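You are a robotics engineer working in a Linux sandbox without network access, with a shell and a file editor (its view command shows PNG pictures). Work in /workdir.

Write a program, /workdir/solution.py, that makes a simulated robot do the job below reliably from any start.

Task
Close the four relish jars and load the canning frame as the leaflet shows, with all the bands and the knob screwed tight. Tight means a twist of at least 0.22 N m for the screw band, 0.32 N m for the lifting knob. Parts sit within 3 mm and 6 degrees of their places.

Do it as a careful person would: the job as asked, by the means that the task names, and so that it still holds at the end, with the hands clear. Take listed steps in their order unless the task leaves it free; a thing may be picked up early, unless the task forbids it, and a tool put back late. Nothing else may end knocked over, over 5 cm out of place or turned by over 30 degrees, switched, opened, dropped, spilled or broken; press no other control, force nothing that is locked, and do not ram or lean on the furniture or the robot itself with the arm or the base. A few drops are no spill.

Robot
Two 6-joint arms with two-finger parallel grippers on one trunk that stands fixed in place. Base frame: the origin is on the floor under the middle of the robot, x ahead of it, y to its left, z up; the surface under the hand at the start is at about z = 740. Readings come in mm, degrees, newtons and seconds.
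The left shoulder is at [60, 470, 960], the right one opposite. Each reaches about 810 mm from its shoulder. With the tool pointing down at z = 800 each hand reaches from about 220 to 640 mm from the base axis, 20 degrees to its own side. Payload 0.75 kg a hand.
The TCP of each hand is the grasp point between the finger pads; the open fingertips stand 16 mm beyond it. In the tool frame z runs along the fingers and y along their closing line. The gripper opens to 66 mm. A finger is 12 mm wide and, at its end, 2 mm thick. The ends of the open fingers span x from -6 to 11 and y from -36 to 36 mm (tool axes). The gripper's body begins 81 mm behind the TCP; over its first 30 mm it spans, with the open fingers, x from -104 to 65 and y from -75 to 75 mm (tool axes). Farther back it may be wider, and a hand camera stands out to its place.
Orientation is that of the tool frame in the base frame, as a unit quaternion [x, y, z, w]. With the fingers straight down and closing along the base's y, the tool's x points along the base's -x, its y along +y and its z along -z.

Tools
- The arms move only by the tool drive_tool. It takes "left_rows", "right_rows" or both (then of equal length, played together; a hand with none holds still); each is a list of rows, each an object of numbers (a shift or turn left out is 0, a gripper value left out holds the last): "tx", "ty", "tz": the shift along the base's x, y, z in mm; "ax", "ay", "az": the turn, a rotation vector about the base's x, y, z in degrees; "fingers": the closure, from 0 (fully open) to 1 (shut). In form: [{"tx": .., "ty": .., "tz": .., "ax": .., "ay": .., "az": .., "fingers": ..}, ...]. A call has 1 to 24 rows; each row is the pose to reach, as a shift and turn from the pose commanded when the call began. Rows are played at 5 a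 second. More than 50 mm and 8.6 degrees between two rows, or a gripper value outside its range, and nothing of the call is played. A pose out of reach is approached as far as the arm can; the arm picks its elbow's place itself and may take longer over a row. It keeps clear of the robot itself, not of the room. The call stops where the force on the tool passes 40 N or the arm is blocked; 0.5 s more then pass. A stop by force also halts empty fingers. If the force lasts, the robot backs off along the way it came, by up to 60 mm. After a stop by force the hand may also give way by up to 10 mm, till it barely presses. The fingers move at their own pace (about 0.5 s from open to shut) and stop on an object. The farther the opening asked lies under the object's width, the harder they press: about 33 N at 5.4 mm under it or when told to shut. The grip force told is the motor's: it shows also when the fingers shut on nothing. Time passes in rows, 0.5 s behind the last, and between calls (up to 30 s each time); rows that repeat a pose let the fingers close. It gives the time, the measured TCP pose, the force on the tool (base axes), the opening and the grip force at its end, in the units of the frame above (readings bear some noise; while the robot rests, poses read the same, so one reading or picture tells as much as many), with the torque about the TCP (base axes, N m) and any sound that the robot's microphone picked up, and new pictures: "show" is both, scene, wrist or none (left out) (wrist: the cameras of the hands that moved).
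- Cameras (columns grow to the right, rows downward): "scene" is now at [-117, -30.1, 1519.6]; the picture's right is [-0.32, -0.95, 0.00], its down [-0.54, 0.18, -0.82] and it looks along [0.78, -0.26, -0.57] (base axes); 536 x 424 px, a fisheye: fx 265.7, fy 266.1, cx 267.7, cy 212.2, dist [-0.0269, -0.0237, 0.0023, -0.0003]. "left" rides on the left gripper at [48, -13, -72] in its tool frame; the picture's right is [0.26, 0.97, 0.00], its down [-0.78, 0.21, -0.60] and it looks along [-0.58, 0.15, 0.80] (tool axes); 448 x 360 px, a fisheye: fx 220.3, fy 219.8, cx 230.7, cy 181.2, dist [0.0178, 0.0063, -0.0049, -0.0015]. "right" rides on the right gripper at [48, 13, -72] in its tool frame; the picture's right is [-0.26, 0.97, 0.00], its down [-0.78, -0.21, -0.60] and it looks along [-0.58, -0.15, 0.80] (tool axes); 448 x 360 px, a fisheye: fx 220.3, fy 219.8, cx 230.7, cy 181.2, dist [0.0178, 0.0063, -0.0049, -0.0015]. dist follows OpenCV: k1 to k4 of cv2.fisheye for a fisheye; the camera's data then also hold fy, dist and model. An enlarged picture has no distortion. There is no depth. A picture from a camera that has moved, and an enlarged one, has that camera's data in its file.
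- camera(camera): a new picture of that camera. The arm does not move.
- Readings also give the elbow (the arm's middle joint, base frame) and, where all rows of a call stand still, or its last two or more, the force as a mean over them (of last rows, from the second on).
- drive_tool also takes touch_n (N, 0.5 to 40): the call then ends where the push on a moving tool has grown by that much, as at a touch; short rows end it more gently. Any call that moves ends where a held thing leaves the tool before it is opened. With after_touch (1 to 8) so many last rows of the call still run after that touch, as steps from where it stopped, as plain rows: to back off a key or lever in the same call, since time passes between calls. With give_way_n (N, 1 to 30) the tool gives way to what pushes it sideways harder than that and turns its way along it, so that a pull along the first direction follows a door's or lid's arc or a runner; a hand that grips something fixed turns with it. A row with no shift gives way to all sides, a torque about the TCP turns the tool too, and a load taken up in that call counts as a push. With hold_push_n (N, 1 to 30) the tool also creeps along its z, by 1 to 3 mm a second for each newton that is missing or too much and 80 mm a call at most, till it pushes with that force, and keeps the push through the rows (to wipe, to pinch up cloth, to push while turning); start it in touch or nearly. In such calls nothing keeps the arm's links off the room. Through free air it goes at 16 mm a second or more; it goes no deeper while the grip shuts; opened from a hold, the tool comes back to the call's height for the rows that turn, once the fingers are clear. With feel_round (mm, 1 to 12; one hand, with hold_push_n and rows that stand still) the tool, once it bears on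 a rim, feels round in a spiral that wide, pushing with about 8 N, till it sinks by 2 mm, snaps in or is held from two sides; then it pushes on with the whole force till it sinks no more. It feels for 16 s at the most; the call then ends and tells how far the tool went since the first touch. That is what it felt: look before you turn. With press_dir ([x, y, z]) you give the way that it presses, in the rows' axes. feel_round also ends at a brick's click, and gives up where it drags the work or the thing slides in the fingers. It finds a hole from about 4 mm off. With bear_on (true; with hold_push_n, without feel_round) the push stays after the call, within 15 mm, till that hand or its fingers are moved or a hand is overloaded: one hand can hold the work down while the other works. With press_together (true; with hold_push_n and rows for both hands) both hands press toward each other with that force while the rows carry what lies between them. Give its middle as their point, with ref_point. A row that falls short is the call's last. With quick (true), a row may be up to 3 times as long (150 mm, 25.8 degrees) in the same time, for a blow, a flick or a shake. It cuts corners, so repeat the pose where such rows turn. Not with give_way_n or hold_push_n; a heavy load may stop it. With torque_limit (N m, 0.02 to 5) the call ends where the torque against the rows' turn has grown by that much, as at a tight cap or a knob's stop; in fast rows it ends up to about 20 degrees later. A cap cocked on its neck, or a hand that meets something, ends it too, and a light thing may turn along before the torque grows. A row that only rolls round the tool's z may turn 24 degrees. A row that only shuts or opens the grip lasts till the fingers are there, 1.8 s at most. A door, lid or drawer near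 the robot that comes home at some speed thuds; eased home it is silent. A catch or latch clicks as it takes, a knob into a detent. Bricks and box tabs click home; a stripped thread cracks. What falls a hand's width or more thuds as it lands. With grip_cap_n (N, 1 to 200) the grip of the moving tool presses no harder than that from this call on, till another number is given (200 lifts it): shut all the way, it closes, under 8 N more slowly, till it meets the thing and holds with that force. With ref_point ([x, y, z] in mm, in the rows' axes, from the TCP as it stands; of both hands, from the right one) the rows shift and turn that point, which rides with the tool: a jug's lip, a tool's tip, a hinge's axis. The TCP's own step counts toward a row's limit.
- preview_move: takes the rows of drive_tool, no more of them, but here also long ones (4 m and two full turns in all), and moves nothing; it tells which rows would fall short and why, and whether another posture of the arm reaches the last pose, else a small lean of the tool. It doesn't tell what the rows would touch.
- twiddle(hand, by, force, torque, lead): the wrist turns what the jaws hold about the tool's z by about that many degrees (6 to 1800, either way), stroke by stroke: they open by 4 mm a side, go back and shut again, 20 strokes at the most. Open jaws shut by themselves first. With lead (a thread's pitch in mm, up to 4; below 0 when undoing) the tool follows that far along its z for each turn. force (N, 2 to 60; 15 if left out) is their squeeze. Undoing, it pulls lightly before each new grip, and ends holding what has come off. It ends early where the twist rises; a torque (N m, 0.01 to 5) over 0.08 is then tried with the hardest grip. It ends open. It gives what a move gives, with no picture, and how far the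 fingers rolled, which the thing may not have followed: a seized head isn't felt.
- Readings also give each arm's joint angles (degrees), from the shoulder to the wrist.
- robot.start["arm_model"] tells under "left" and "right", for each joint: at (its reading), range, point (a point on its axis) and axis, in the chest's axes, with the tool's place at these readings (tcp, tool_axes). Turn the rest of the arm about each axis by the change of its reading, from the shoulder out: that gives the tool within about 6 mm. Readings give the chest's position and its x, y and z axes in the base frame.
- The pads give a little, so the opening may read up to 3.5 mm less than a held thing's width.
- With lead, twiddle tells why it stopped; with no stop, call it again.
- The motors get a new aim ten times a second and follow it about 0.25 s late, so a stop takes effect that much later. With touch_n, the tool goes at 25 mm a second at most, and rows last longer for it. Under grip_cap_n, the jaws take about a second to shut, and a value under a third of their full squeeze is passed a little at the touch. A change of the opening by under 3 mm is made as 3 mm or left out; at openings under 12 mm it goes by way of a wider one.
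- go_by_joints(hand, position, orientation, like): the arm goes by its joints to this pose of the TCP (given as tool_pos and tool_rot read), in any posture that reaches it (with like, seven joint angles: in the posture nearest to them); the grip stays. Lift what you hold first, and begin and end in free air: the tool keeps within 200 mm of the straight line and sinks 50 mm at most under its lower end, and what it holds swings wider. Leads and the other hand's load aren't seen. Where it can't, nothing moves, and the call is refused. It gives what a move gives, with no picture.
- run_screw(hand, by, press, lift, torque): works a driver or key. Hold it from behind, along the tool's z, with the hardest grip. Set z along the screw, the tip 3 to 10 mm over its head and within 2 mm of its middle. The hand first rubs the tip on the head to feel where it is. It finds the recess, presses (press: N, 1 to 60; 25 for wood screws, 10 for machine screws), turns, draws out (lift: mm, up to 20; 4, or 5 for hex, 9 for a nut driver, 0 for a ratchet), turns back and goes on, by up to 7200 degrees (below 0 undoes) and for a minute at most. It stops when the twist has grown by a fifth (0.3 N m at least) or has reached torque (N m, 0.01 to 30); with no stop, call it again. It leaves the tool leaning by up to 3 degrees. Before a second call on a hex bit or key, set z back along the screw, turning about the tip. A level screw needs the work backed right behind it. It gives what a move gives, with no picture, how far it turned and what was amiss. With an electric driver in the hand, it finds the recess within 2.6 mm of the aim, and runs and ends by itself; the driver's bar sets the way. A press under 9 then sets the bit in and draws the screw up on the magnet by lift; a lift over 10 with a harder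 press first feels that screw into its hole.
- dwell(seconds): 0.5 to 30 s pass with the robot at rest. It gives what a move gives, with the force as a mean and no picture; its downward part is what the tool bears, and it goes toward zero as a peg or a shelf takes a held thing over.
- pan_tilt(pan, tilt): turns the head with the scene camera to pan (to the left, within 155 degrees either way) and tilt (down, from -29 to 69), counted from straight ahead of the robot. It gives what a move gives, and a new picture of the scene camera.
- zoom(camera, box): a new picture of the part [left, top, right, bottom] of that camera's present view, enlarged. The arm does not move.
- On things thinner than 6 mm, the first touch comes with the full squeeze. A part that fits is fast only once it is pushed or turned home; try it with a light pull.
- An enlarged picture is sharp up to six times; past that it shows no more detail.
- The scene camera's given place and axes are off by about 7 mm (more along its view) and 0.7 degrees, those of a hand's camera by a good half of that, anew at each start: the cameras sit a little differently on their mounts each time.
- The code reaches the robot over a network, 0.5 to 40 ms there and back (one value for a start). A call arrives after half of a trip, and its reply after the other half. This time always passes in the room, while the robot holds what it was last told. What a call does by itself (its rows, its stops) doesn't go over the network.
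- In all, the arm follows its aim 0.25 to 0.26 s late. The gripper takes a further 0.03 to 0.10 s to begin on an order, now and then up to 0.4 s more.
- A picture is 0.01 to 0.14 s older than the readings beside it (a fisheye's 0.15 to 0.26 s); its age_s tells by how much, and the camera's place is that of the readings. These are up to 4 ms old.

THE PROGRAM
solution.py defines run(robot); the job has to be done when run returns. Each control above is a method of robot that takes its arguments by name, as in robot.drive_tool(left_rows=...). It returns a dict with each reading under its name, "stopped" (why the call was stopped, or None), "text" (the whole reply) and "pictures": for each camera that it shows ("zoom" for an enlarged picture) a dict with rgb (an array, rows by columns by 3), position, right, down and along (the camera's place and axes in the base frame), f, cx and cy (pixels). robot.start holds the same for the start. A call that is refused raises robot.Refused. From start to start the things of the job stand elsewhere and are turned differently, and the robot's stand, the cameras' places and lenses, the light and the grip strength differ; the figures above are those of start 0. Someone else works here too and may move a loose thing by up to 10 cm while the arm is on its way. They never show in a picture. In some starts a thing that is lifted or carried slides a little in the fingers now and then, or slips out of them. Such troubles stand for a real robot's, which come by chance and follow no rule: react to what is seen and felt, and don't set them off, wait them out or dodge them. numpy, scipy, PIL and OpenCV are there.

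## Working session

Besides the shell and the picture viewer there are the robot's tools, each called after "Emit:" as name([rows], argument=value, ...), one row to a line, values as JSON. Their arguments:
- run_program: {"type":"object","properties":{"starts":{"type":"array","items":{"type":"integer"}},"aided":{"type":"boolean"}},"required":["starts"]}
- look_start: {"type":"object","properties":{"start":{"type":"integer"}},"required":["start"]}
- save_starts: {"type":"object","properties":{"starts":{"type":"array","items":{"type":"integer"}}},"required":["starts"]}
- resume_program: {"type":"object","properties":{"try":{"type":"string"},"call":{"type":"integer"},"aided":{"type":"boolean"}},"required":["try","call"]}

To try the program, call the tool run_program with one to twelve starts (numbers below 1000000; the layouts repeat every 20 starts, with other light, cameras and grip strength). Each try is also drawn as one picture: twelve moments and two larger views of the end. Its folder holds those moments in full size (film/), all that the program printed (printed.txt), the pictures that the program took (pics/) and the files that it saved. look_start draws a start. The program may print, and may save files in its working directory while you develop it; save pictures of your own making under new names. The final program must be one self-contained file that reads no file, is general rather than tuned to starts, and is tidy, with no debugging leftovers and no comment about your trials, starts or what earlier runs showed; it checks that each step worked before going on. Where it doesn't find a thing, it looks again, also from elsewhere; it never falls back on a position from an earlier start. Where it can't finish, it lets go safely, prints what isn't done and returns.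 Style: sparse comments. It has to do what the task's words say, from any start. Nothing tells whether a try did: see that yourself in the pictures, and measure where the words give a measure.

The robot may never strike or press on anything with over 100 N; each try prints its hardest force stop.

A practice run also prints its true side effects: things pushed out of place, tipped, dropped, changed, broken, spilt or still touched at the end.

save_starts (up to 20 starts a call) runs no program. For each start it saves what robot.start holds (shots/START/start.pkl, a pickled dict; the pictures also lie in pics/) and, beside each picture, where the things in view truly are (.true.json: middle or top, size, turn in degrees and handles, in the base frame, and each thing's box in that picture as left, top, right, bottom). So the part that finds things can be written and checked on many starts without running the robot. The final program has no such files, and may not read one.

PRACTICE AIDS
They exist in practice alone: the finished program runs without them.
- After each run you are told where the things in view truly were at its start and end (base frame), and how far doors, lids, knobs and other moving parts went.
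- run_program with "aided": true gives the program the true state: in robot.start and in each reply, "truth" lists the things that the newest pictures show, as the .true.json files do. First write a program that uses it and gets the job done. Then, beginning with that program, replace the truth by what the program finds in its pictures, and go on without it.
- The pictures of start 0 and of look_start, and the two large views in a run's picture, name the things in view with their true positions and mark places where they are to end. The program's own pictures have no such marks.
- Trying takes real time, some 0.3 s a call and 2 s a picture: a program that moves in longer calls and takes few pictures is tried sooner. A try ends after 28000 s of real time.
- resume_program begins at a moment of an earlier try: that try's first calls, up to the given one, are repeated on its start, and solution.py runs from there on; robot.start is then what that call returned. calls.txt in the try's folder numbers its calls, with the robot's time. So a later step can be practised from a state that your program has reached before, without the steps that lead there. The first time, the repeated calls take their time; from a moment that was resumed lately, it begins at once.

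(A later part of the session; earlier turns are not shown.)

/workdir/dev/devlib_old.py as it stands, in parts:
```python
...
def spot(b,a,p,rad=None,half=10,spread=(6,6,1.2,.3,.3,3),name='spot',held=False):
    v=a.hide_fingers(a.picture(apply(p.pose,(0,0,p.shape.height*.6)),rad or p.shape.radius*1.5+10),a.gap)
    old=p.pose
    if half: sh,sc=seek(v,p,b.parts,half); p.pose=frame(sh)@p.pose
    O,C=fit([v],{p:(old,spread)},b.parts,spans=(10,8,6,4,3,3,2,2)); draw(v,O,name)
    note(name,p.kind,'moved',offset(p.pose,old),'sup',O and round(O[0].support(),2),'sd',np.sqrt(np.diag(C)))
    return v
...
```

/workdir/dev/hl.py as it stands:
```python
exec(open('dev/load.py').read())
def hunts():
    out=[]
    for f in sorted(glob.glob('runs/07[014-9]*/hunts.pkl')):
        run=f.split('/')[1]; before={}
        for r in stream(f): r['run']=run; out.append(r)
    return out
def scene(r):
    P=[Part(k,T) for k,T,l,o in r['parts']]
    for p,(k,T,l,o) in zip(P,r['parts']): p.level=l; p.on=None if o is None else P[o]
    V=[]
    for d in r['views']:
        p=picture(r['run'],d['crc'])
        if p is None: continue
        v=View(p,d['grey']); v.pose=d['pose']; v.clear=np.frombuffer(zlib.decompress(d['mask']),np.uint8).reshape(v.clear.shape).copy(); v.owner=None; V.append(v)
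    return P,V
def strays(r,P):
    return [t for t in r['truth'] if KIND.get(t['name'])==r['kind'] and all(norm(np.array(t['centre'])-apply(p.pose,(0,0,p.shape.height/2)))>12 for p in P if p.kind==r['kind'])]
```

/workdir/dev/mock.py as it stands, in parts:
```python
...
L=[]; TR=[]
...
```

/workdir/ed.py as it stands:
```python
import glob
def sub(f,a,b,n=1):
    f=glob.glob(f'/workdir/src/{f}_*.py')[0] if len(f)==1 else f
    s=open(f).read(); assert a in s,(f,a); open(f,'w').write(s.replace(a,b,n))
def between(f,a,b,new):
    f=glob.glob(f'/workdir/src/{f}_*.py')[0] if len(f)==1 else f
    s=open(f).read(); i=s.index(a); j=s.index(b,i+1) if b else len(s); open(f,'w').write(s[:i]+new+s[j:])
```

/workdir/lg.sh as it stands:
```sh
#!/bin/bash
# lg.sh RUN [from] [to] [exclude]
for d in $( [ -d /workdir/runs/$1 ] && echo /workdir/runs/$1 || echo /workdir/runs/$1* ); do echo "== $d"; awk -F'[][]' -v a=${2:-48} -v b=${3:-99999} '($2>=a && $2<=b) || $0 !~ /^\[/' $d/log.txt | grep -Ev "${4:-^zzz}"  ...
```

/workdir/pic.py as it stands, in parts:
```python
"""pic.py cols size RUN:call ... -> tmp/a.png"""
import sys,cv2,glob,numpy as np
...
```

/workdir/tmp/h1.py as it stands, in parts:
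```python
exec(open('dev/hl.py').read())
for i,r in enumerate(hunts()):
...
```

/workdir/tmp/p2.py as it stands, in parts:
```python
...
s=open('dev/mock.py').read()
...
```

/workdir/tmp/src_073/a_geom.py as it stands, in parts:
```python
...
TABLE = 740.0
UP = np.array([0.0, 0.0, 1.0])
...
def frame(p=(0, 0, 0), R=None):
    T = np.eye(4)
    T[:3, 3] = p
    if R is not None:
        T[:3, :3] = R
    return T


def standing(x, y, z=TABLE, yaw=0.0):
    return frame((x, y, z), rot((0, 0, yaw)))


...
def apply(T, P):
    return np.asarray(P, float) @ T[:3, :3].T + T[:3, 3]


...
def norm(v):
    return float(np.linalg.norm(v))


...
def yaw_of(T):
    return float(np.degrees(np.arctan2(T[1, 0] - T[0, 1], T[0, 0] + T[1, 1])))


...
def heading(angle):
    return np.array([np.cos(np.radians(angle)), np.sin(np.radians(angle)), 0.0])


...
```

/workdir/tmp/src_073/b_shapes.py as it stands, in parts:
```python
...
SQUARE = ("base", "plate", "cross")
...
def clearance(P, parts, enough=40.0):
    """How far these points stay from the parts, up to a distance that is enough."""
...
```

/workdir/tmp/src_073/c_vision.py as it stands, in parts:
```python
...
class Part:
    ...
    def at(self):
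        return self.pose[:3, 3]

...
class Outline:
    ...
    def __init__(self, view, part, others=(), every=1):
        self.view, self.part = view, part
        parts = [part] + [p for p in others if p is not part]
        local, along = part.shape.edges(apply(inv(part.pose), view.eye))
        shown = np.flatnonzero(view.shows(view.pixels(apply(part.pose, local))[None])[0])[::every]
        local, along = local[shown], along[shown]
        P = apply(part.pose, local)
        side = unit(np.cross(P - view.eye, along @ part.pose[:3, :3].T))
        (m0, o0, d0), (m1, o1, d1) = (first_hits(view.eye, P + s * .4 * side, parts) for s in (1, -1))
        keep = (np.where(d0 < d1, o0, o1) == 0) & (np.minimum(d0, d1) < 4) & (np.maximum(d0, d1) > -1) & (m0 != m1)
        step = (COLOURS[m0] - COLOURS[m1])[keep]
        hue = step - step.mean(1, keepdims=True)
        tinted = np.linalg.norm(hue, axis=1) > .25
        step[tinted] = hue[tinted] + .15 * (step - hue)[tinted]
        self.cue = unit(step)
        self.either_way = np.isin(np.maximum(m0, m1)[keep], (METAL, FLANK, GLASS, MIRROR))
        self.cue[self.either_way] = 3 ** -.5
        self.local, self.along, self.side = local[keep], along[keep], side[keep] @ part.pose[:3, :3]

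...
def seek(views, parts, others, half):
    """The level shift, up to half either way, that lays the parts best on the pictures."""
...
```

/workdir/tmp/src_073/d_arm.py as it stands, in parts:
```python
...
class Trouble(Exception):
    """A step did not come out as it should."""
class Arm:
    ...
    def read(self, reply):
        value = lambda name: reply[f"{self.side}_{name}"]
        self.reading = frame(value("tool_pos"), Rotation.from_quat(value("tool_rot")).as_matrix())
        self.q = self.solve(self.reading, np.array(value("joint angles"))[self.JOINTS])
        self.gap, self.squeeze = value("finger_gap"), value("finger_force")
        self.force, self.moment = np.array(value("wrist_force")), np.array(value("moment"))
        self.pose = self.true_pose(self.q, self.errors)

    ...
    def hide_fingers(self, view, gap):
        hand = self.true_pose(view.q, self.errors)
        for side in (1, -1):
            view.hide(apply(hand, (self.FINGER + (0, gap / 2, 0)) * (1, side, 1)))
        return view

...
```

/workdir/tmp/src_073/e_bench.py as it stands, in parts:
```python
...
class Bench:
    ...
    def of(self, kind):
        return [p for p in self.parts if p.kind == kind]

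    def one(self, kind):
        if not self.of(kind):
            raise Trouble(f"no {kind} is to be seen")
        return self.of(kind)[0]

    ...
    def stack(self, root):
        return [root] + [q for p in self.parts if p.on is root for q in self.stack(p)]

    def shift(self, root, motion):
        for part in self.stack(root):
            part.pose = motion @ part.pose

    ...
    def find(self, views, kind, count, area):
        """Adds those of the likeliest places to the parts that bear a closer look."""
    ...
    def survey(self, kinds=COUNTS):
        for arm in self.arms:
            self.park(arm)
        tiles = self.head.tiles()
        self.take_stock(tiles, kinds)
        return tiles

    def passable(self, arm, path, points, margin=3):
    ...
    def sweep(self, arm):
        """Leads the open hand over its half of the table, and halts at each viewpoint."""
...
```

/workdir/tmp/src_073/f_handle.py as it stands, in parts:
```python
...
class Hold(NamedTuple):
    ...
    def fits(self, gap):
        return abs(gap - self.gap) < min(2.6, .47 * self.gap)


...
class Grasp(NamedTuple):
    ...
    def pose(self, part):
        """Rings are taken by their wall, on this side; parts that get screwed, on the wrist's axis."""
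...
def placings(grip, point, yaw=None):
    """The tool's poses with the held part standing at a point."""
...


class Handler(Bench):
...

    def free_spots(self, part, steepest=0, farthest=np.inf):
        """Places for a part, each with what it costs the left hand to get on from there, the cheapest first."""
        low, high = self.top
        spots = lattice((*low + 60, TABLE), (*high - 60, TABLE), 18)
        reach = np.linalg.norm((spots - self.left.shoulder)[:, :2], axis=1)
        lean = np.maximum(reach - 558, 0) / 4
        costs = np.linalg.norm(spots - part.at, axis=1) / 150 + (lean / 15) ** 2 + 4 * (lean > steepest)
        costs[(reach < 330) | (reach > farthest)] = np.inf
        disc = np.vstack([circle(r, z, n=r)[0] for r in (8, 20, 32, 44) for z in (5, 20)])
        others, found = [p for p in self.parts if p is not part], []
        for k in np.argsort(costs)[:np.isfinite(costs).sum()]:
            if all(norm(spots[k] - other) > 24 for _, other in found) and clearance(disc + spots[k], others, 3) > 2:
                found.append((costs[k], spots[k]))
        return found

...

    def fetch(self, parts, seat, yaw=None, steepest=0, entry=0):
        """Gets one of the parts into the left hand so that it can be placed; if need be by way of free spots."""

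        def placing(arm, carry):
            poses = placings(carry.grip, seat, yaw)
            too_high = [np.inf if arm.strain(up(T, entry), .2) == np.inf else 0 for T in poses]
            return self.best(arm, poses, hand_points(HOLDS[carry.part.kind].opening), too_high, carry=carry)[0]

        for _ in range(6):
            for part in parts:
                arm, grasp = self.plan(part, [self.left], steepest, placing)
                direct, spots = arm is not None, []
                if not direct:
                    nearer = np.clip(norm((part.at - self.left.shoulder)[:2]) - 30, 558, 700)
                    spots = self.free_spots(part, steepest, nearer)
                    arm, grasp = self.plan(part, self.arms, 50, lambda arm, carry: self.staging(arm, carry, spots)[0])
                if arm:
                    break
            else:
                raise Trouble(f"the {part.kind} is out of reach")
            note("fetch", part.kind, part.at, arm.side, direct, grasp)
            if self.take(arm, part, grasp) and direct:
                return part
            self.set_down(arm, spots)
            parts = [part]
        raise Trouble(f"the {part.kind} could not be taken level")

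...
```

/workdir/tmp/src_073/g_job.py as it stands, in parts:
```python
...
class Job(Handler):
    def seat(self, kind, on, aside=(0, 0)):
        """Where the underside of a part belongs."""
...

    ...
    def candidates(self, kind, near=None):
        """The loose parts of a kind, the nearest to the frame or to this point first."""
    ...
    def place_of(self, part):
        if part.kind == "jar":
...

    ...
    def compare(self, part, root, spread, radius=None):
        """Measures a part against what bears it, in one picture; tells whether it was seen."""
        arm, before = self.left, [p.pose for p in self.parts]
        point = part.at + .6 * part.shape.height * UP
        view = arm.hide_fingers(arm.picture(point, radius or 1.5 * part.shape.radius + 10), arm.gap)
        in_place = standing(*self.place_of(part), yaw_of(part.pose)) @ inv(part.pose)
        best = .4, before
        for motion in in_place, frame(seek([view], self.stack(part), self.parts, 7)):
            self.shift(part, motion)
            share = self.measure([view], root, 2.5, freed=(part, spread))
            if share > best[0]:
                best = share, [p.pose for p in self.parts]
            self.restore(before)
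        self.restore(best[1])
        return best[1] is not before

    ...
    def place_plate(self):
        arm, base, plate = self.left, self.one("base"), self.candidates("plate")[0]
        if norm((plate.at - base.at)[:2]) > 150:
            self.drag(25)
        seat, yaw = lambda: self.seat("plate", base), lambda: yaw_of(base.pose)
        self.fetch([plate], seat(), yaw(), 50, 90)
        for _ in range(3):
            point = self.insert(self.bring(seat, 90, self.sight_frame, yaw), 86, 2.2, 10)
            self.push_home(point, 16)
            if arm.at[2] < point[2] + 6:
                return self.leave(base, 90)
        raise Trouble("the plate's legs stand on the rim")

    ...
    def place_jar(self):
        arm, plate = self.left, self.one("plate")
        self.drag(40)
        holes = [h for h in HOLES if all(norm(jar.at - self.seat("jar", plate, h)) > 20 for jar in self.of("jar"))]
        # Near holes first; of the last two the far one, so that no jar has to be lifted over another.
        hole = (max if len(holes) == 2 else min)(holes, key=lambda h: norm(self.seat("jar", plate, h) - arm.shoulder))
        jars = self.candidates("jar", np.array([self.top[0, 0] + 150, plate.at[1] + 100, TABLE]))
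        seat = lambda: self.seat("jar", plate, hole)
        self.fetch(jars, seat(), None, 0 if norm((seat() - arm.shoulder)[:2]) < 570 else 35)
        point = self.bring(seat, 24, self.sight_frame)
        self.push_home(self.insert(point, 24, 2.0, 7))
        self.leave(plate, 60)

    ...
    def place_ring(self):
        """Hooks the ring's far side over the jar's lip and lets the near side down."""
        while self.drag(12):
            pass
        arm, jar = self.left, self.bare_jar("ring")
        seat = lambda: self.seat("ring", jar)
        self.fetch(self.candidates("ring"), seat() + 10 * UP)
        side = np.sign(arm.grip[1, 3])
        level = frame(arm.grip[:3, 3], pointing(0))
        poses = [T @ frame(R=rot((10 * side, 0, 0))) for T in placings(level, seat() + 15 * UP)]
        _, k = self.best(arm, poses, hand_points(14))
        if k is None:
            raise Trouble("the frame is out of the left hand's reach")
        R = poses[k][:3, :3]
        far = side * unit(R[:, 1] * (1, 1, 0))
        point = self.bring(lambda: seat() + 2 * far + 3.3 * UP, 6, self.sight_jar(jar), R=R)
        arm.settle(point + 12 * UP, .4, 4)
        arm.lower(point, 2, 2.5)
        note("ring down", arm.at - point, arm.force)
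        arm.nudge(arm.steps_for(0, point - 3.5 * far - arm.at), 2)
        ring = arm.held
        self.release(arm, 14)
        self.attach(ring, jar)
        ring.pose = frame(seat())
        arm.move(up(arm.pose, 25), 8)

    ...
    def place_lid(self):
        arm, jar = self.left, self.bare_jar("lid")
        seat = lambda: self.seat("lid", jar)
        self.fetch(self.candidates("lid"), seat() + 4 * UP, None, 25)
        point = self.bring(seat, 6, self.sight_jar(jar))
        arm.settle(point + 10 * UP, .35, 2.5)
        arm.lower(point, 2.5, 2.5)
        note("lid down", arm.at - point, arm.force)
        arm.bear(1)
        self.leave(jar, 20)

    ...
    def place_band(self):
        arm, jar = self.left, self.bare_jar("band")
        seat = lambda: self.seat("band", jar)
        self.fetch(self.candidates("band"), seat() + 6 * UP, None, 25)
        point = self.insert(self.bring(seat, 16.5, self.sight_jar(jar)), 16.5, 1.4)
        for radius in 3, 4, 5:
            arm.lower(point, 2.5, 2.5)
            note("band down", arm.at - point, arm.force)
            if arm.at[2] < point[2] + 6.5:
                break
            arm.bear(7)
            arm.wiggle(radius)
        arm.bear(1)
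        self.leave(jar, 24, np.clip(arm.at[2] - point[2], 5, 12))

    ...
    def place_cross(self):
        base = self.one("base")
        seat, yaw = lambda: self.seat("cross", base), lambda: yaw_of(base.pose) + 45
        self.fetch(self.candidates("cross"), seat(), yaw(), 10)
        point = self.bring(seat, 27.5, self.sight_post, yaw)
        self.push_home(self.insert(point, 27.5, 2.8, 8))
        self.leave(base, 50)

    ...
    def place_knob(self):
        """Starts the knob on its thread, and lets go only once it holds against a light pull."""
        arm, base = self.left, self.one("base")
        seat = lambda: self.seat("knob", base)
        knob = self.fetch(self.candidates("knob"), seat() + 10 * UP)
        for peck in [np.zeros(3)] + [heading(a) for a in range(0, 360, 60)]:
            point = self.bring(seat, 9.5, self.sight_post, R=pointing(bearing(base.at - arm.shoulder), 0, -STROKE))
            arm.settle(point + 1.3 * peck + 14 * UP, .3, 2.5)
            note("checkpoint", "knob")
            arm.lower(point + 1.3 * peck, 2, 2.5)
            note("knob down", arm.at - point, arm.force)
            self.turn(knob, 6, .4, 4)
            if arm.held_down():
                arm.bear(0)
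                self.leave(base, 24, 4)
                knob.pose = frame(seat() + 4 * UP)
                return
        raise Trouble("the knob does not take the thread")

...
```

```bash
cd /workdir && ./lg.sh 074_start63 1070 1300 'JUDGE|twist|turn|^ |^<|^Trace' | cut -c1-170 | awk '!/peck/ || ++n%3==1' | head -44;  ./lg.sh 074_start49 60 85 'JUDGE|twist|turn|^ |^<|^Trace' | grep -E "TEXT|TROU|fetch|drag" | cut -c1-260; ./lg.sh 074_start61 110 116 | grep -E "TEXT"; cat dev/mock.py
```

```text
== /workdir/runs/074_start63
[1075] set down band [1.8 1.1 -0.2] [-3.1 -2.2 5.8]
[1078] fetch band [496.8 -20.5 740. ] left True G(-45,25,0,0)
[1083] m band 0.76 [0. 0.5 -0.5 0.1] 
[1085] m band 0.89 [0.1 0.1 -0.8 0. ] 
[1092] at grasp band G(-45,25,0,0) [-0.6 0.8 -2.4] [-3.1 3. 1.6]
[1095] grip band 0.96 [0.7 -0.1 -0.7 0. ] [5.9 0.4 20.1]
[1095] grip band 0.96 [0.8 -0.2 -0.8 0.1] [5.8 0.4 20.1]
[1099] grip band 0.83 [0.5 0.5 0.5 0. ] [5.5 1.1 19.7]
[1099] grip band 0.82 [0.6 0.4 0.4 0. ] [5.4 1.1 19.8]
[1100] m jar 0.89 [-0.5 0.3 2.5 0.6] err [1.7 4.7 2. ] | held 0.72 [0.5 0.1 -0. ] 
[1102] m jar 0.92 [0.3 -0.1 1.8 0.1] err [2.1 4.7 1.3] | held 0.74 [0. -0.5 -0.3] 
[1109] peck band [-0. -0.] [2.1 0.2 18.5] [-0.5 -0.6 7.2]
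[1130] peck band [-0. -0.7] [0.1 -1.6 18.2] [-4.2 1. 12.4]
[1152] peck band [-1.4 0.3] [-1.8 0.7 18.1] [-2.9 2.6 14.5]
[1178] peck band [1.4 -1.1] [0.8 -1.5 17.5] [-3.9 0.2 9.9]
[1202] peck band [2.1 -1.1] [1.1 -1.7 17.8] [-1.6 1.4 8.2]
[1229] peck band [2.1 1.4] [1.9 1.1 17.4] [-3.6 -0.1 10.1]
[1257] peck band [-0. 2.8] [-0.6 2.5 17.6] [-4. 1.2 11.2]
[1265] TROUBLE the band does not go in ['place_band', 'insert']
[1272] set down band [2. -1.1 2.1] [-7.5 3.9 7.5]
[1281] stock [1, 4, 4, 1, 4, 1, 4, 1]
[1281] fetch band [563.1 277.1 740. ] left True G(-30,0,0,0)
[1284] m band 0.79 [-0.9 -0.6 1.1 0.1] 
[1286] m band 0.81 [0.1 0.7 0.9 -0. ] 
[1291] at grasp band G(-30,0,0,0) [-1.4 0.7 -1.7] [-5.1 1.7 0.2]
[1294] grip band 0.90 [0.2 0.4 0.7 0. ] [-1.6 0.4 19.6]
[1294] grip band 0.90 [0.2 0.4 0.8 -0. ] [-1.5 0.4 19.5]
[1297] grip band 0.72 [-0.3 0. 0.4 -0. ] [-1.3 0.3 19.2]
[1297] grip band 0.72 [-0.2 0. 0.3 0. ] [-1.3 0.3 19.3]
[1298] m jar 0.95 [-0.1 -0.2 1.5 -2.7] err [1.1 4.2 1. ] | held 0.77 [-0.1 0.1 1.1] 
[1300] m jar 0.75 [0. 0. 1.2 2.5] err [1.3 4.4 0.7] | held 0.78 [0.3 0. -1. ] 
[61] fetch plate [608.3 175.5 740. ] left True G(30,50,180,0)
[79] TROUBLE a pose is out of reach ['place_plate', 'bring', 'sight_from', 'travel', 'follow', 'follow', 'drive', 'drive']
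[115] TEXT .9, 1265.0] left joints allow a turn about the tool's z of: [0.0, -350.0] chest position: [0.1, -0.0, 960.0] chest axes: [[1.0, 0.0, 0.0], [0.0, 1.0, 0.0], [0.0, 0.0, 1.0]] head p
import os,glob,json,pickle,sys,time,traceback
for f in sorted(glob.glob('src/[a-g]_*.py')): exec(open(f).read())
exec(open('dev/util.py').read())
V=len(sys.argv)==2
L=[]; TR=[]
judge=lambda:0
def note(tag,*a):
    if V and tag in('fetch','drag','trouble'): print(tag,*a)
    if tag=='fetch': L.append(f"{a[0][0]}{'' if a[3] else a[2][0].upper()}{a[4].lean:.0f}")
    if tag=='drag': L.append(f"DRAG{a[2][0]}{a[3].lean:.0f}>{norm((a[0]+a[1])[:2]-(60,470)):.0f}")
    if tag=='trouble' and 'no way' in str(a[0]):
        tb=a[0].__traceback__
        while tb.tb_next: tb=tb.tb_next
        v=tb.tb_frame.f_locals; arm=v['arm']
        L.append(str([(k,X[:3,3].round(),arm.angles(X)[0][3:].round(),round(arm.angles(X)[1]),round(clearance(apply(X,v['points']),v['self'].of('rails'),9))) for k,X in(('from',arm.pose),('start',v['start']),('end',v['end']),('T',v['T']))]).replace('array','')+str([f.name for f in traceback.extract_tb(a[0].__traceback__)][2:]))
    if tag=='trouble': L.append(f'!!{a[0]}'); raise SystemError
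class MArm(Arm):
    def follow(s,path,rest=1,fingers=None):
        if fingers is not None: s.gap=66*(1-fingers)
        for T in path:
            if s.strain(T,1)==np.inf: L.append(f'?reach{s.angles(T)[0][3:].round()},{s.angles(T)[1]:.0f}'); break
        for T in path[:-3]:
            if s.job.dragging or traceback.extract_stack()[-3].name=='take': break
            O=[p for p in s.job.parts if p is not s.held and not(s.held and s.held.kind in('plate','cross','knob') and p.kind=='base') and not (s.held and s.held.kind=='jar' and p.kind in('plate',))]
            c=[(clearance(apply(T,s.points()),[p],5),p.kind) for p in O]
            if min(c)[0]<-.5: L.append(f'?hit:{min(c)[1]}{min(c)[0]:.0f}:{traceback.extract_stack()[-2].name}/{traceback.extract_stack()[-3].name}'); break
        if s.held and len(path)>4 and traceback.extract_stack()[-2].name in('travel','draw_near'):
            P=np.array([apply(T@s.grip,(0,0,0)) for T in [s.pose]+list(path)]); TR.append((s.held.kind,P,topview(s.job,f'{s.side} {s.held.kind}')))
            if P[:,2].max()>885 and s.held.kind in('jar',) or np.median(P[:,2])>885 and len(P)>22: L.append(f'^high:{s.held.kind}')
        s.pose=path[-1]
    def jump(s,T): s.pose=T
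    def settle(s,p,*a): s.pose=frame(p-s.at)@s.pose
    def lower(s,p,*a):
        p=p.copy(); n=traceback.extract_stack()[-2].name; p[2]+={'set_down':7,'push_home':5,'touch':5}.get(n,0); s.settle(p); return True
    def bear(s,*a): pass
    wiggle=relax=nudge=load=bear
    def steps_for(s,*a): return 0
    twist=.5
    def held_down(s): return True
    def set_fingers(s,o,*a):
        s.gap=o or HOLDS[s.job.kind].gap; s.job.dragging=(o==0 and s.job.kind=='base')
class MJob(Job):
    dragging=False
    def look(s,*a,**k): pass
    def check_grip(s,arm): arm.held.pose=arm.pose@arm.grip; return 0
    def close_on(s,arm,part,*a): s.kind=part.kind; return super().close_on(arm,part,*a)
    def grip_to_turn(s,part): s.kind=part.kind; super().grip_to_turn(part)
    tries=0
    def misfit(s,part,*a,**k):
        return np.zeros(3),UP
    def compare(s,*a,**k): return 1
    def survey(s): 
        for a in s.arms: s.park(a)
    def turn(s,part,*a):
        s.left.pose=s.left.pose@frame(R=rot((0,0,2*STROKE)))
        for t in range(0,360,30):
            c=clearance(apply(s.left.pose@frame(R=rot((0,0,t))),hand_points(53)),s.of('rails'),5)
            if c<4: L.append(f'?sweep{c:.0f}'); break
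        part.level=TABLE+LEVELS[part.kind]
    def let_go(s,part): s.left.gap=HOLDS[part.kind].opening-3; s.left.pose=up(s.left.pose,24); part.pose=upright(part.pose,part.level)
    def twist_band(s,band,side): s.left.pose=up(s.left.pose,20); return .4
class R: pass
for n in map(int,sys.argv[1:]):
    r=R(); r.start=pickle.load(open(f'shots/{n}/start.pkl','rb'))
    T=[]
    for f in glob.glob(f'shots/{n}/pics/*.true.json'):
        d=json.load(open(f)); d=d if isinstance(d,list) else d.get('things',d)
        for p in truth_parts([t for t in d if t['name'] in KIND]):
            if all(norm(p.at-q.at)>2 for q in T): T.append(p)
    j=MJob(r); j.left,j.right=j.arms=tuple(MArm(r,s) for s in('left','right'))
    for a in j.arms: a.job=j; a.parked=True
    m=np.mean([p.at for p in T if p.kind=='ring'],0); c=[p.at for p in T if p.kind=='cross'][0]
    rails=Part('rails',standing(round((m[0]-425)/50)*50+425,m[1]-8)); j.parts=[rails]+T
    LEAF={18:-65,19:-76,3:-95,5:-79,7:-94,8:-57,0:-81,1:-114,10:-65,11:-126,14:-76,15:-96}; mid=LEAF.get(n,-90)
    for f in sorted(glob.glob('runs/*/ck/begun.pkl')):
        if f>'runs/064' and int(f.split('start')[1].split('/')[0])%20==n:
            d=pickle.load(open(f,'rb')); e=np.mean([p['pose'][:3,3] for p in d['parts'] if p['kind']=='ring'],0)-m
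            rails.pose=standing(*([p['pose'][:3,3] for p in d['parts'] if p['kind']=='rails'][0]-e)[:2])
            if d.get('leaflet'): mid=np.mean(d['leaflet'][0])
    if n==3: rails.pose=standing(425,100)
    rails.bulk=furniture(mid-219,mid+219)
    rng=np.random.default_rng(n)
    for p in T:
        if p.kind=='ring' and p.tilt>3: p.pose=nudged(up(p.pose,5),np.r_[0,0,0,0,p.tilt*np.sign(p.at[0]-rails.at[0]),0])
    for f in sorted(glob.glob('runs/*/ck/begun.pkl')):
        if f>'runs/064' and int(f.split('start')[1].split('/')[0])%20==n:
            d=pickle.load(open(f,'rb'))
            if len(d['parts'])==21:
                j.parts=[Part(p['kind'],p['pose']) for p in d['parts']]; j.one('rails').bulk=rails.bulk
    for k,cnt in j.COUNTS.items():
        while len(j.of(k))<cnt:
            p=Part(k,standing(*(rails.at[:2]+rng.uniform((-25,-560),(300,-200)))))
            if clearance(apply(p.pose,BULKS[k].points),j.parts)>22 and norm(p.at[:2]-(60,-470))<705: j.parts.append(p)
    L.clear(); t=time.time()
    a=topview(j,str(n))
    try:
        for a_ in j.arms[::-1]:
            a_.picture=lambda: a_.pose
            L.append('sw'+','.join(f"{norm((X[:3,3]-a_.shoulder)[:2]):.0f}" for X in list(j.sweep(a_))))
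        if not os.environ.get('DRY'): j.work()
    except SystemError: pass
    print(n,rails.at[:2].round(),f'{time.time()-t:.0f}s',' '.join(L),j.one('base').at[:2].round(),flush=True)
    ims=[]
    for k,P,im in TR:
        for p in P: cv2.circle(im,(int((690-p[1])*.42),int((850-p[0])*.42)),2,(0,160,0) if p[2]<772 else (0,160,255) if p[2]<805 else (0,0,255),-1)
        ims.append(im[30:230,20:-40])
    ims=[im for im,t in zip(ims,TR) if t[0] in('plate','jar')][:12]; TR.clear()
    if ims: ims+=[ims[0]*0]*(-len(ims)%4); cv2.imwrite(f'tmp/tr{n}.png',np.vstack([np.hstack(ims[i:i+4]) for i in range(0,len(ims),4)]))
    cv2.imwrite(f'tmp/lay{n}a.png',a); cv2.imwrite(f'tmp/lay{n}b.png',topview(j,str(n)))
```

```bash
cd /workdir && python - <<'E'
from ed import *
# 1: yaw search
sub('g','''        in_place = standing(*self.place_of(part), yaw_of(part.pose)) @ inv(part.pose)
        best = .4, before
        for motion in in_place, frame(seek([view], self.stack(part), self.parts, 7)):
''','''        turns = range(-42, 43, 7) if part.kind in SQUARE else [0]
        in_place = [standing(*self.place_of(part), yaw_of(part.pose) + turn) @ inv(part.pose) for turn in turns]
        best = .4, before
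        for motion in *in_place, frame(seek([view], self.stack(part), self.parts, 7)):
''')
# 2: all views of a sweep together
sub('e','''        for arm in self.arms:
            for view in list(self.sweep(arm)):
                missing = self.COUNTS[kind] - len(self.of(kind))
                if missing:
                    self.find([arm.hide_fingers(view, 66)], kind, missing, self.top)
''','''        for arm in self.arms:
            if missing := self.COUNTS[kind] - len(self.of(kind)):
                self.find([arm.hide_fingers(view, 66) for view in self.sweep(arm)], kind, missing, self.top)
''')
# 3: jars out of the frame's way
sub('f','''        costs[(reach < 330) | (reach > farthest)] = np.inf
''','''        costs[(reach < 330) | (reach > farthest)] = np.inf
        if part.kind == "jar":
            costs += self.hindrance(spots) / 40
''')
sub('f','''    def free_spots(self''','''    def hindrance(self, spots):
        """How far the frame would have to stay from where the left hand works best, with a jar on each spot."""
        base = self.one("base")
        way = np.linspace(base.at, self.left.shoulder * (1, 1, 0) + 475 * heading(-16) + TABLE * UP, 12)
        blocked = np.abs((spots[:, None] - way) @ base.pose[:3, :2]).max(2) < 130
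        return np.max(blocked * np.linalg.norm(way - way[-1], axis=1), 1)

    def free_spots(self''')
sub('f','''    def fetch(self, parts, seat, yaw=None, steepest=0, entry=0):''','''    def fetch(self, parts, seat, above=0, yaw=None, steepest=0, entry=0):''')
sub('f','placings(carry.grip, seat, yaw)','placings(carry.grip, seat() + above * UP, yaw)')
sub('f','''            parts = [part]
        raise''','''            parts = [part]
            if part.kind == "jar":
                self.drag(40)
        raise''')
sub('g','self.fetch([plate], seat(), yaw(), 50, 90)','self.fetch([plate], seat, 0, yaw(), 50, 90)')
sub('g','self.fetch(jars, seat(), None, 0 if','self.fetch(jars, seat, steepest=0 if')
sub('g','self.fetch(self.candidates("ring"), seat() + 10 * UP)','self.fetch(self.candidates("ring"), seat, 10)')
sub('g','self.fetch(self.candidates("lid"), seat() + 4 * UP, None, 25)','self.fetch(self.candidates("lid"), seat, 4, steepest=25)')
sub('g','self.fetch(self.candidates("band"), seat() + 6 * UP, None, 25)','self.fetch(self.candidates("band"), seat, 6, steepest=25)')
sub('g','self.fetch(self.candidates("cross"), seat(), yaw(), 10)','self.fetch(self.candidates("cross"), seat, 0, yaw(), 10)')
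sub('g','self.fetch(self.candidates("knob"), seat() + 10 * UP)','self.fetch(self.candidates("knob"), seat, 10)')
# mock with troubles
m='dev/mock.py'
sub(m,"V=len(sys.argv)==2","V=len(sys.argv)==2 and not os.environ.get('Q'); ROUGH=float(os.environ.get('ROUGH',0)); UPTO=os.environ.get('UPTO')")
sub(m,"    if tag=='trouble': L.append(f'!!{a[0]}'); raise SystemError","""    if tag=='checkpoint' and a[0]==UPTO: raise SystemError
    if tag=='trouble' and 'moved' in str(a[0]): L.append('~'+str(a[0]).split()[0]); return
    if tag=='trouble':
        L.append(f'!!{a[0]}')
        if not ROUGH or sum('!!' in x for x in L)>3: L.append('FAILED'); raise SystemError""")
sub(m,"    def close_on(s,arm,part,*a): s.kind=part.kind; return super().close_on(arm,part,*a)","""    def fits(s,part):
        P=apply(part.pose,part.bulk.points); low,high=s.top
        return clearance(P,[p for p in s.parts if p not in s.stack(part)])>12 and (P[:,:2]>low+10).all() and (P[:,:2]<high-10).all() and min(norm((part.at-a.shoulder)[:2]) for a in s.arms)<735
    def close_on(s,arm,part,*a):
        s.kind=part.kind
        if rng.random()<.08*ROUGH and part.at[2]<741 and part.kind!='ring':
            for _ in range(30):
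                M=frame(part.at)@standing(*rng.uniform(40,100)*heading(rng.uniform(0,360)),rng.normal(0,15))@frame(-part.at); s.shift(part,M)
                if s.fits(part): raise Trouble(part.kind+' moved')
                s.shift(part,inv(M))
        return super().close_on(arm,part,*a)
    def drag(s,*a):
        done=super().drag(*a)
        if done and ROUGH:
            b=s.one('base'); M=frame(b.at)@standing(*rng.normal(0,4,2),0,rng.normal(0,7))@frame(-b.at); s.shift(b,M)
            if clearance(apply(b.pose,b.bulk.points),[p for p in s.parts if p not in s.stack(b)])<0: s.shift(b,inv(M))
        return done""")
sub(m,"for n in map(int,sys.argv[1:]):\n","for seed in map(int,sys.argv[1:]):\n    n=seed%20\n")
sub(m,"    L.clear(); t=time.time()","    L.clear(); t=time.time(); rng=np.random.default_rng(seed)\n    if ROUGH:\n        for p in j.parts:\n            if p.kind!='rails': p.pose=frame((*rng.normal(0,1.5,2),0))@p.pose")
sub(m,"        for a_ in j.arms[::-1]:","        for a_ in j.arms[::-1]*(not ROUGH):")
sub(m,"print(n,rails","print(seed,rails")
E
cat allmock.sh; export OMP_NUM_THREADS=1 OPENBLAS_NUM_THREADS=1; (ROUGH=1 UPTO=jar4 timeout 550 python dev/mock.py 1 21 41 61 $(seq 2 2 58) > tmp/m1.txt 2>&1 &  ROUGH=1 UPTO=jar4 timeout 550 python dev/mock.py $(seq 3 2 59) > tmp/m2.txt 2>&1; wait); cat tmp/m1.txt tmp/m2.txt | cut -c1-230
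```

```text
#!/bin/bash
cd /workdir; export OMP_NUM_THREADS=1 OPENBLAS_NUM_THREADS=1
(timeout 1100 python dev/mock.py 0 1 2 3 4 5 6 7 8 9 > tmp/m1.txt 2>&1 &  timeout 1100 python dev/mock.py 10 11 12 13 14 15 16 17 18 19 > tmp/m2.txt 2>&1; wait); cat tmp/m1.txt tmp/m2.txt | cut -c1-${1:-700}
1 [425.  -3.] 5s DRAGr25>719 p45 DRAGl45>621 j0 j10 j30 jL25 DRAGl20>444 j0 [482. 318.]
21 [425.  -3.] 14s DRAGr25>727 ~base DRAGr35>724 p45 ^high:plate DRAGl50>635 ~base DRAGr40>669 j15 DRAGl35>612 j15 j25 DRAGl10>517 jL25 ~jar DRAGl0>471 jL35 j0 [517. 353.]
41 [425.  -3.] 7s DRAGr25>720 p50 DRAGl45>633 j10 j20 DRAGl20>579 j20 DRAGl0>510 jL25 j0 ~jar jL15 j0 [560. 356.]
61 [425.  -3.] 6s DRAGr25>719 p50 DRAGl50>637 j10 j15 DRAGl20>599 j25 j25 [591. 185.]
2 [424.  50.] 7s p35 DRAGl35>565 j0 j0 DRAGl0>533 j0 DRAGl0>472 jL30 j0 [522. 352.]
4 [424. 149.] 5s DRAGl30>647 p25 DRAGl25>528 j0 ~jar j0 DRAGl0>476 j0 jL15 j0 jL40 j0 [535. 484.]
6 [374.  99.] 3s DRAGl30>618 ~base p15 DRAGl15>512 j0 j0 DRAGl0>472 j0 jL10 j0 [512. 330.]
8 [424.  -4.] 6s DRAGr30>710 p40 DRAGl40>576 j0 j0 j15 DRAGl10>466 jL35 j0 [499. 337.]
10 [425. 146.] 4s DRAGl25>617 p15 DRAGl10>554 j0 DRAGl0>518 j0 j0 DRAGl0>471 jL10 ~jar jL30 j0 [524. 401.]
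12 [324.  49.] 3s DRAGr15>623 p15 DRAGl15>510 j0 j0 j0 j0 [492. 194.]
14 [324.  -4.] 4s DRAGr0>659 p25 DRAGl25>473 j0 j0 j0 j0 ~jar jL20 j0 [459. 219.]
16 [374.  50.] 4s DRAGl25>642 p20 DRAGl20>536 j0 j0 j10 DRAGl0>469 jL10 j0 [502. 332.]
18 [424.  42.] 6s DRAGr30>678 p30 DRAGl30>523 j0 ~jar j0 DRAGl0>475 j0 jL25 j0 jL40 j0 [512. 323.]
20 [425.  49.] 5s DRAGl40>669 p30 DRAGl30>540 j0 j0 DRAGl0>462 jL10 j0 ~jar j0 jL30 ~jar jL20 j0 [503. 339.]
22 [424.  50.] 7s p35 DRAGl35>566 ~base DRAGl25>569 j0 j0 DRAGl0>515 j0 jL35 j0 [554. 325.]
24 [424. 149.] 8s p30 DRAGl30>514 j0 j0 jL15 j0 jL40 j0 [547. 323.]
26 [374.  99.] 3s DRAGl30>623 p15 DRAGl20>509 j0 j0 DRAGl0>473 j0 jL10 j0 [521. 345.]
28 [424.  -4.] 6s DRAGr30>712 p50 DRAGl45>559 j0 j0 j10 DRAGl0>472 jL35 j0 [504. 324.]
30 [425. 146.] 4s DRAGl25>611 p15 DRAGl10>557 j0 DRAGl0>518 j0 j0 DRAGl0>473 jL10 j0 [528. 393.]
32 [324.  49.] 3s DRAGr15>622 p15 DRAGl20>512 j0 j0 j0 j0 [500. 194.]
34 [324.  -4.] 3s DRAGr0>662 p30 DRAGl30>474 ~base DRAGl15>467 j0 ~jar j0 j0 j0 j0 [476. 262.]
36 [374.  50.] 4s DRAGl25>644 p25 DRAGl30>535 j0 j0 j10 DRAGl0>475 jL10 ~jar jL15 j0 [510. 330.]
38 [424.  42.] 6s DRAGr30>679 p35 DRAGl40>516 ~base DRAGl25>508 j0 ~jar j0 ~jar j0 j0 jL25 j0 jL40 j0 [529. 272.]
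40 [425.  49.] 5s DRAGl40>668 p30 DRAGl30>522 j0 ~jar j0 j0 DRAGl0>471 jL10 j0 jL30 j0 ~jar j0 [513. 332.]
42 [424.  50.] 6s p35 DRAGl35>570 j0 j0 j15 DRAGl15>470 jL30 j0 [524. 398.]
44 [424. 149.] 6s DRAGl30>646 p20 DRAGl20>520 j0 j0 DRAGl0>470 jL15 j0 jL40 j0 [522. 405.]
46 [374.  99.] 4s DRAGl30>624 p20 DRAGl20>516 j0 DRAGl0>475 j0 j0 jL10 j0 [518. 348.]
48 [424.  -4.] 8s DRAGr30>705 p45 ~plate p45 DRAGl45>560 j0 j0 ~jar j0 ~jar j0 j15 DRAGl10>474 jL35 j0 [515. 336.]
50 [425. 146.] 3s DRAGl25>612 p15 DRAGl20>553 j0 DRAGl0>506 j0 j0 jL10 j0 ~jar j0 [543. 303.]
52 [324.  49.] 3s DRAGr15>619 p15 DRAGl15>510 j0 j0 j0 j0 [497. 206.]
54 [324.  -4.] 3s DRAGr0>662 p30 DRAGl30>471 j0 j0 j0 j0 [449. 202.]
56 [374.  50.] 4s DRAGl25>639 p20 DRAGl20>525 j0 j0 j0 DRAGl0>470 jL10 j0 [506. 319.]
58 [424.  42.] 7s DRAGr30>684 p35 DRAGl40>506 j0 j0 jL25 j0 jL40 ~jar jL20 j0 [517. 250.]
3 [425. 100.] 6s DRAGl40>668 p30 DRAGl30>577 j0 DRAGl10>521 j0 j0 jL40 j0 [553. 315.]
5 [425. 199.] 3s DRAGl15>596 p10 DRAGl10>515 j0 j0 jL10 j0 DRAGl0>474 j0 [531. 436.]
7 [425. 145.] 6s DRAGl30>631 p20 DRAGl25>538 j0 DRAGl0>491 j0 jL15 j0 jL35 j0 [545. 450.]
9 [424.  46.] 4s DRAGr35>700 p40 DRAGl45>562 j0 j0 DRAGl10>470 j0 jL20 j0 ~jar j0 [504. 317.]
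11 [324.  49.] 3s DRAGr15>595 ~base p15 DRAGl15>476 j0 j0 j0 j0 ~jar j0 [481. 261.]
13 [374.  99.] 4s DRAGl35>621 p15 DRAGl30>516 j0 j0 j0 DRAGl0>475 ~base DRAGl0>475 jL15 j0 [528. 377.]
15 [424. 100.] 3s p25 DRAGl30>586 j0 j0 j20 j20 [605. 257.]
17 [425.  47.] 7s DRAGr40>705 p40 DRAGl45>572 j0 j0 DRAGl0>473 j0 ~jar j0 jL35 j0 [511. 334.]
19 [374.  96.] 3s DRAGl20>615 p15 DRAGl15>492 ~base DRAGl20>489 j0 j0 j0 ~jar j0 j0 [492. 250.]
21 [425.  -3.] 14s DRAGr25>727 ~base DRAGr35>724 p45 ^high:plate DRAGl50>635 ~base DRAGr40>669 j15 DRAGl35>612 j15 j25 DRAGl10>517 jL25 ~jar DRAGl0>471 jL35 j0 [517. 353.]
23 [425. 100.] 5s DRAGl40>672 p30 DRAGl35>513 j0 j0 j0 jL40 j0 [543. 308.]
25 [425. 199.] 3s DRAGl15>588 p10 DRAGl15>526 j0 j0 j10 DRAGl0>473 j0 [535. 408.]
27 [425. 145.] 6s DRAGl25>627 ~base DRAGl25>623 p20 DRAGl25>541 j0 j0 DRAGl0>474 jL15 j0 jL35 j0 ~jar jL20 j0 [531. 445.]
29 [424.  46.] 4s p40 DRAGl40>568 j0 DRAGl0>545 j0 ~jar j0 DRAGl0>477 j0 jL20 j0 [527. 349.]
31 [324.  49.] 2s DRAGr15>595 p10 DRAGl10>466 j0 j0 j0 j0 ~jar j0 [472. 258.]
33 [374.  99.] 4s DRAGl35>620 p15 DRAGl30>506 j0 ~jar j0 j0 j0 DRAGl0>472 jL15 j0 [507. 335.]
35 [424. 100.] 4s p25 DRAGl30>586 j0 j0 j20 j20 [611. 264.]
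37 [425.  47.] 6s DRAGr40>705 p35 DRAGl45>564 j0 ~jar j0 j0 DRAGl0>474 j0 jL35 j0 [509. 331.]
39 [374.  96.] 2s DRAGl20>607 p10 DRAGl15>491 j0 j0 j0 j0 [497. 255.]
41 [425.  -3.] 8s DRAGr25>720 p50 DRAGl45>633 j10 j20 DRAGl20>579 j20 DRAGl0>510 jL25 j0 ~jar jL15 j0 [560. 356.]
43 [425. 100.] 5s DRAGl40>669 p30 DRAGl35>521 j0 j0 j0 DRAGl0>470 jL45 j0 [525. 392.]
45 [425. 199.] 2s DRAGl15>596 p10 DRAGl10>516 j0 j0 j0 j0 [558. 351.]
47 [425. 145.] 5s DRAGl25>628 p20 DRAGl25>537 ~base DRAGl30>536 j0 j0 DRAGl0>474 jL15 j0 jL35 j0 [534. 457.]
49 [424.  46.] 4s DRAGr35>696 p35 DRAGl40>573 j0 DRAGl0>540 j0 j10 ~jar DRAGl0>497 j0 jL20 j0 [530. 317.]
51 [324.  49.] 3s DRAGr15>600 p15 DRAGl15>464 j0 j0 ~jar j0 j0 j0 [468. 256.]
53 [374.  99.] 4s DRAGr30>617 p15 ~plate p15 DRAGl15>506 j0 j0 j0 DRAGl0>473 jL15 j0 [518. 348.]
55 [424. 100.] 3s p25 DRAGl30>587 j0 j10 DRAGl10>566 j15 j25 [611. 323.]
57 [425.  47.] 6s DRAGr40>708 p40 DRAGl40>563 j0 j0 DRAGl0>472 j0 jL35 j0 [506. 328.]
59 [374.  96.] 2s p20 DRAGl20>505 j0 j0 DRAGl0>469 j0 j0 [513. 335.]
```

```bash
cd /workdir && export OMP_NUM_THREADS=1 OPENBLAS_NUM_THREADS=1; (ROUGH=2 UPTO=ring1 nohup python dev/mock.py $(seq 100 420) > tmp/m1.txt 2>&1 &) ; cat > tmp/h2.py <<'E'
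exec(open('dev/hl.py').read())
H=hunts(); ims=[]
for i in map(int,sys.argv[1:]):
    P,V=scene(H[i])
    for v in V[:3]:
        im=np.clip(v.rgb*110,0,255).astype(np.uint8)[...,::-1]; im=cv2.resize(im,(300,300),interpolation=cv2.INTER_AREA); cv2.putText(im,f'{i} {v.size} {norm(v.eye-H[i]["at"]):.0f}',(3,12),0,.4,(0,255,255)); ims.append(im)
ims+=[ims[0]*0]*(-len(ims)%6); cv2.imwrite('tmp/a.png',np.vstack([np.hstack(ims[i:i+6]) for i in range(0,len(ims),6)]))
E
python tmp/h2.py 2 9 12 29 43 57
```

```text
(no output)
```

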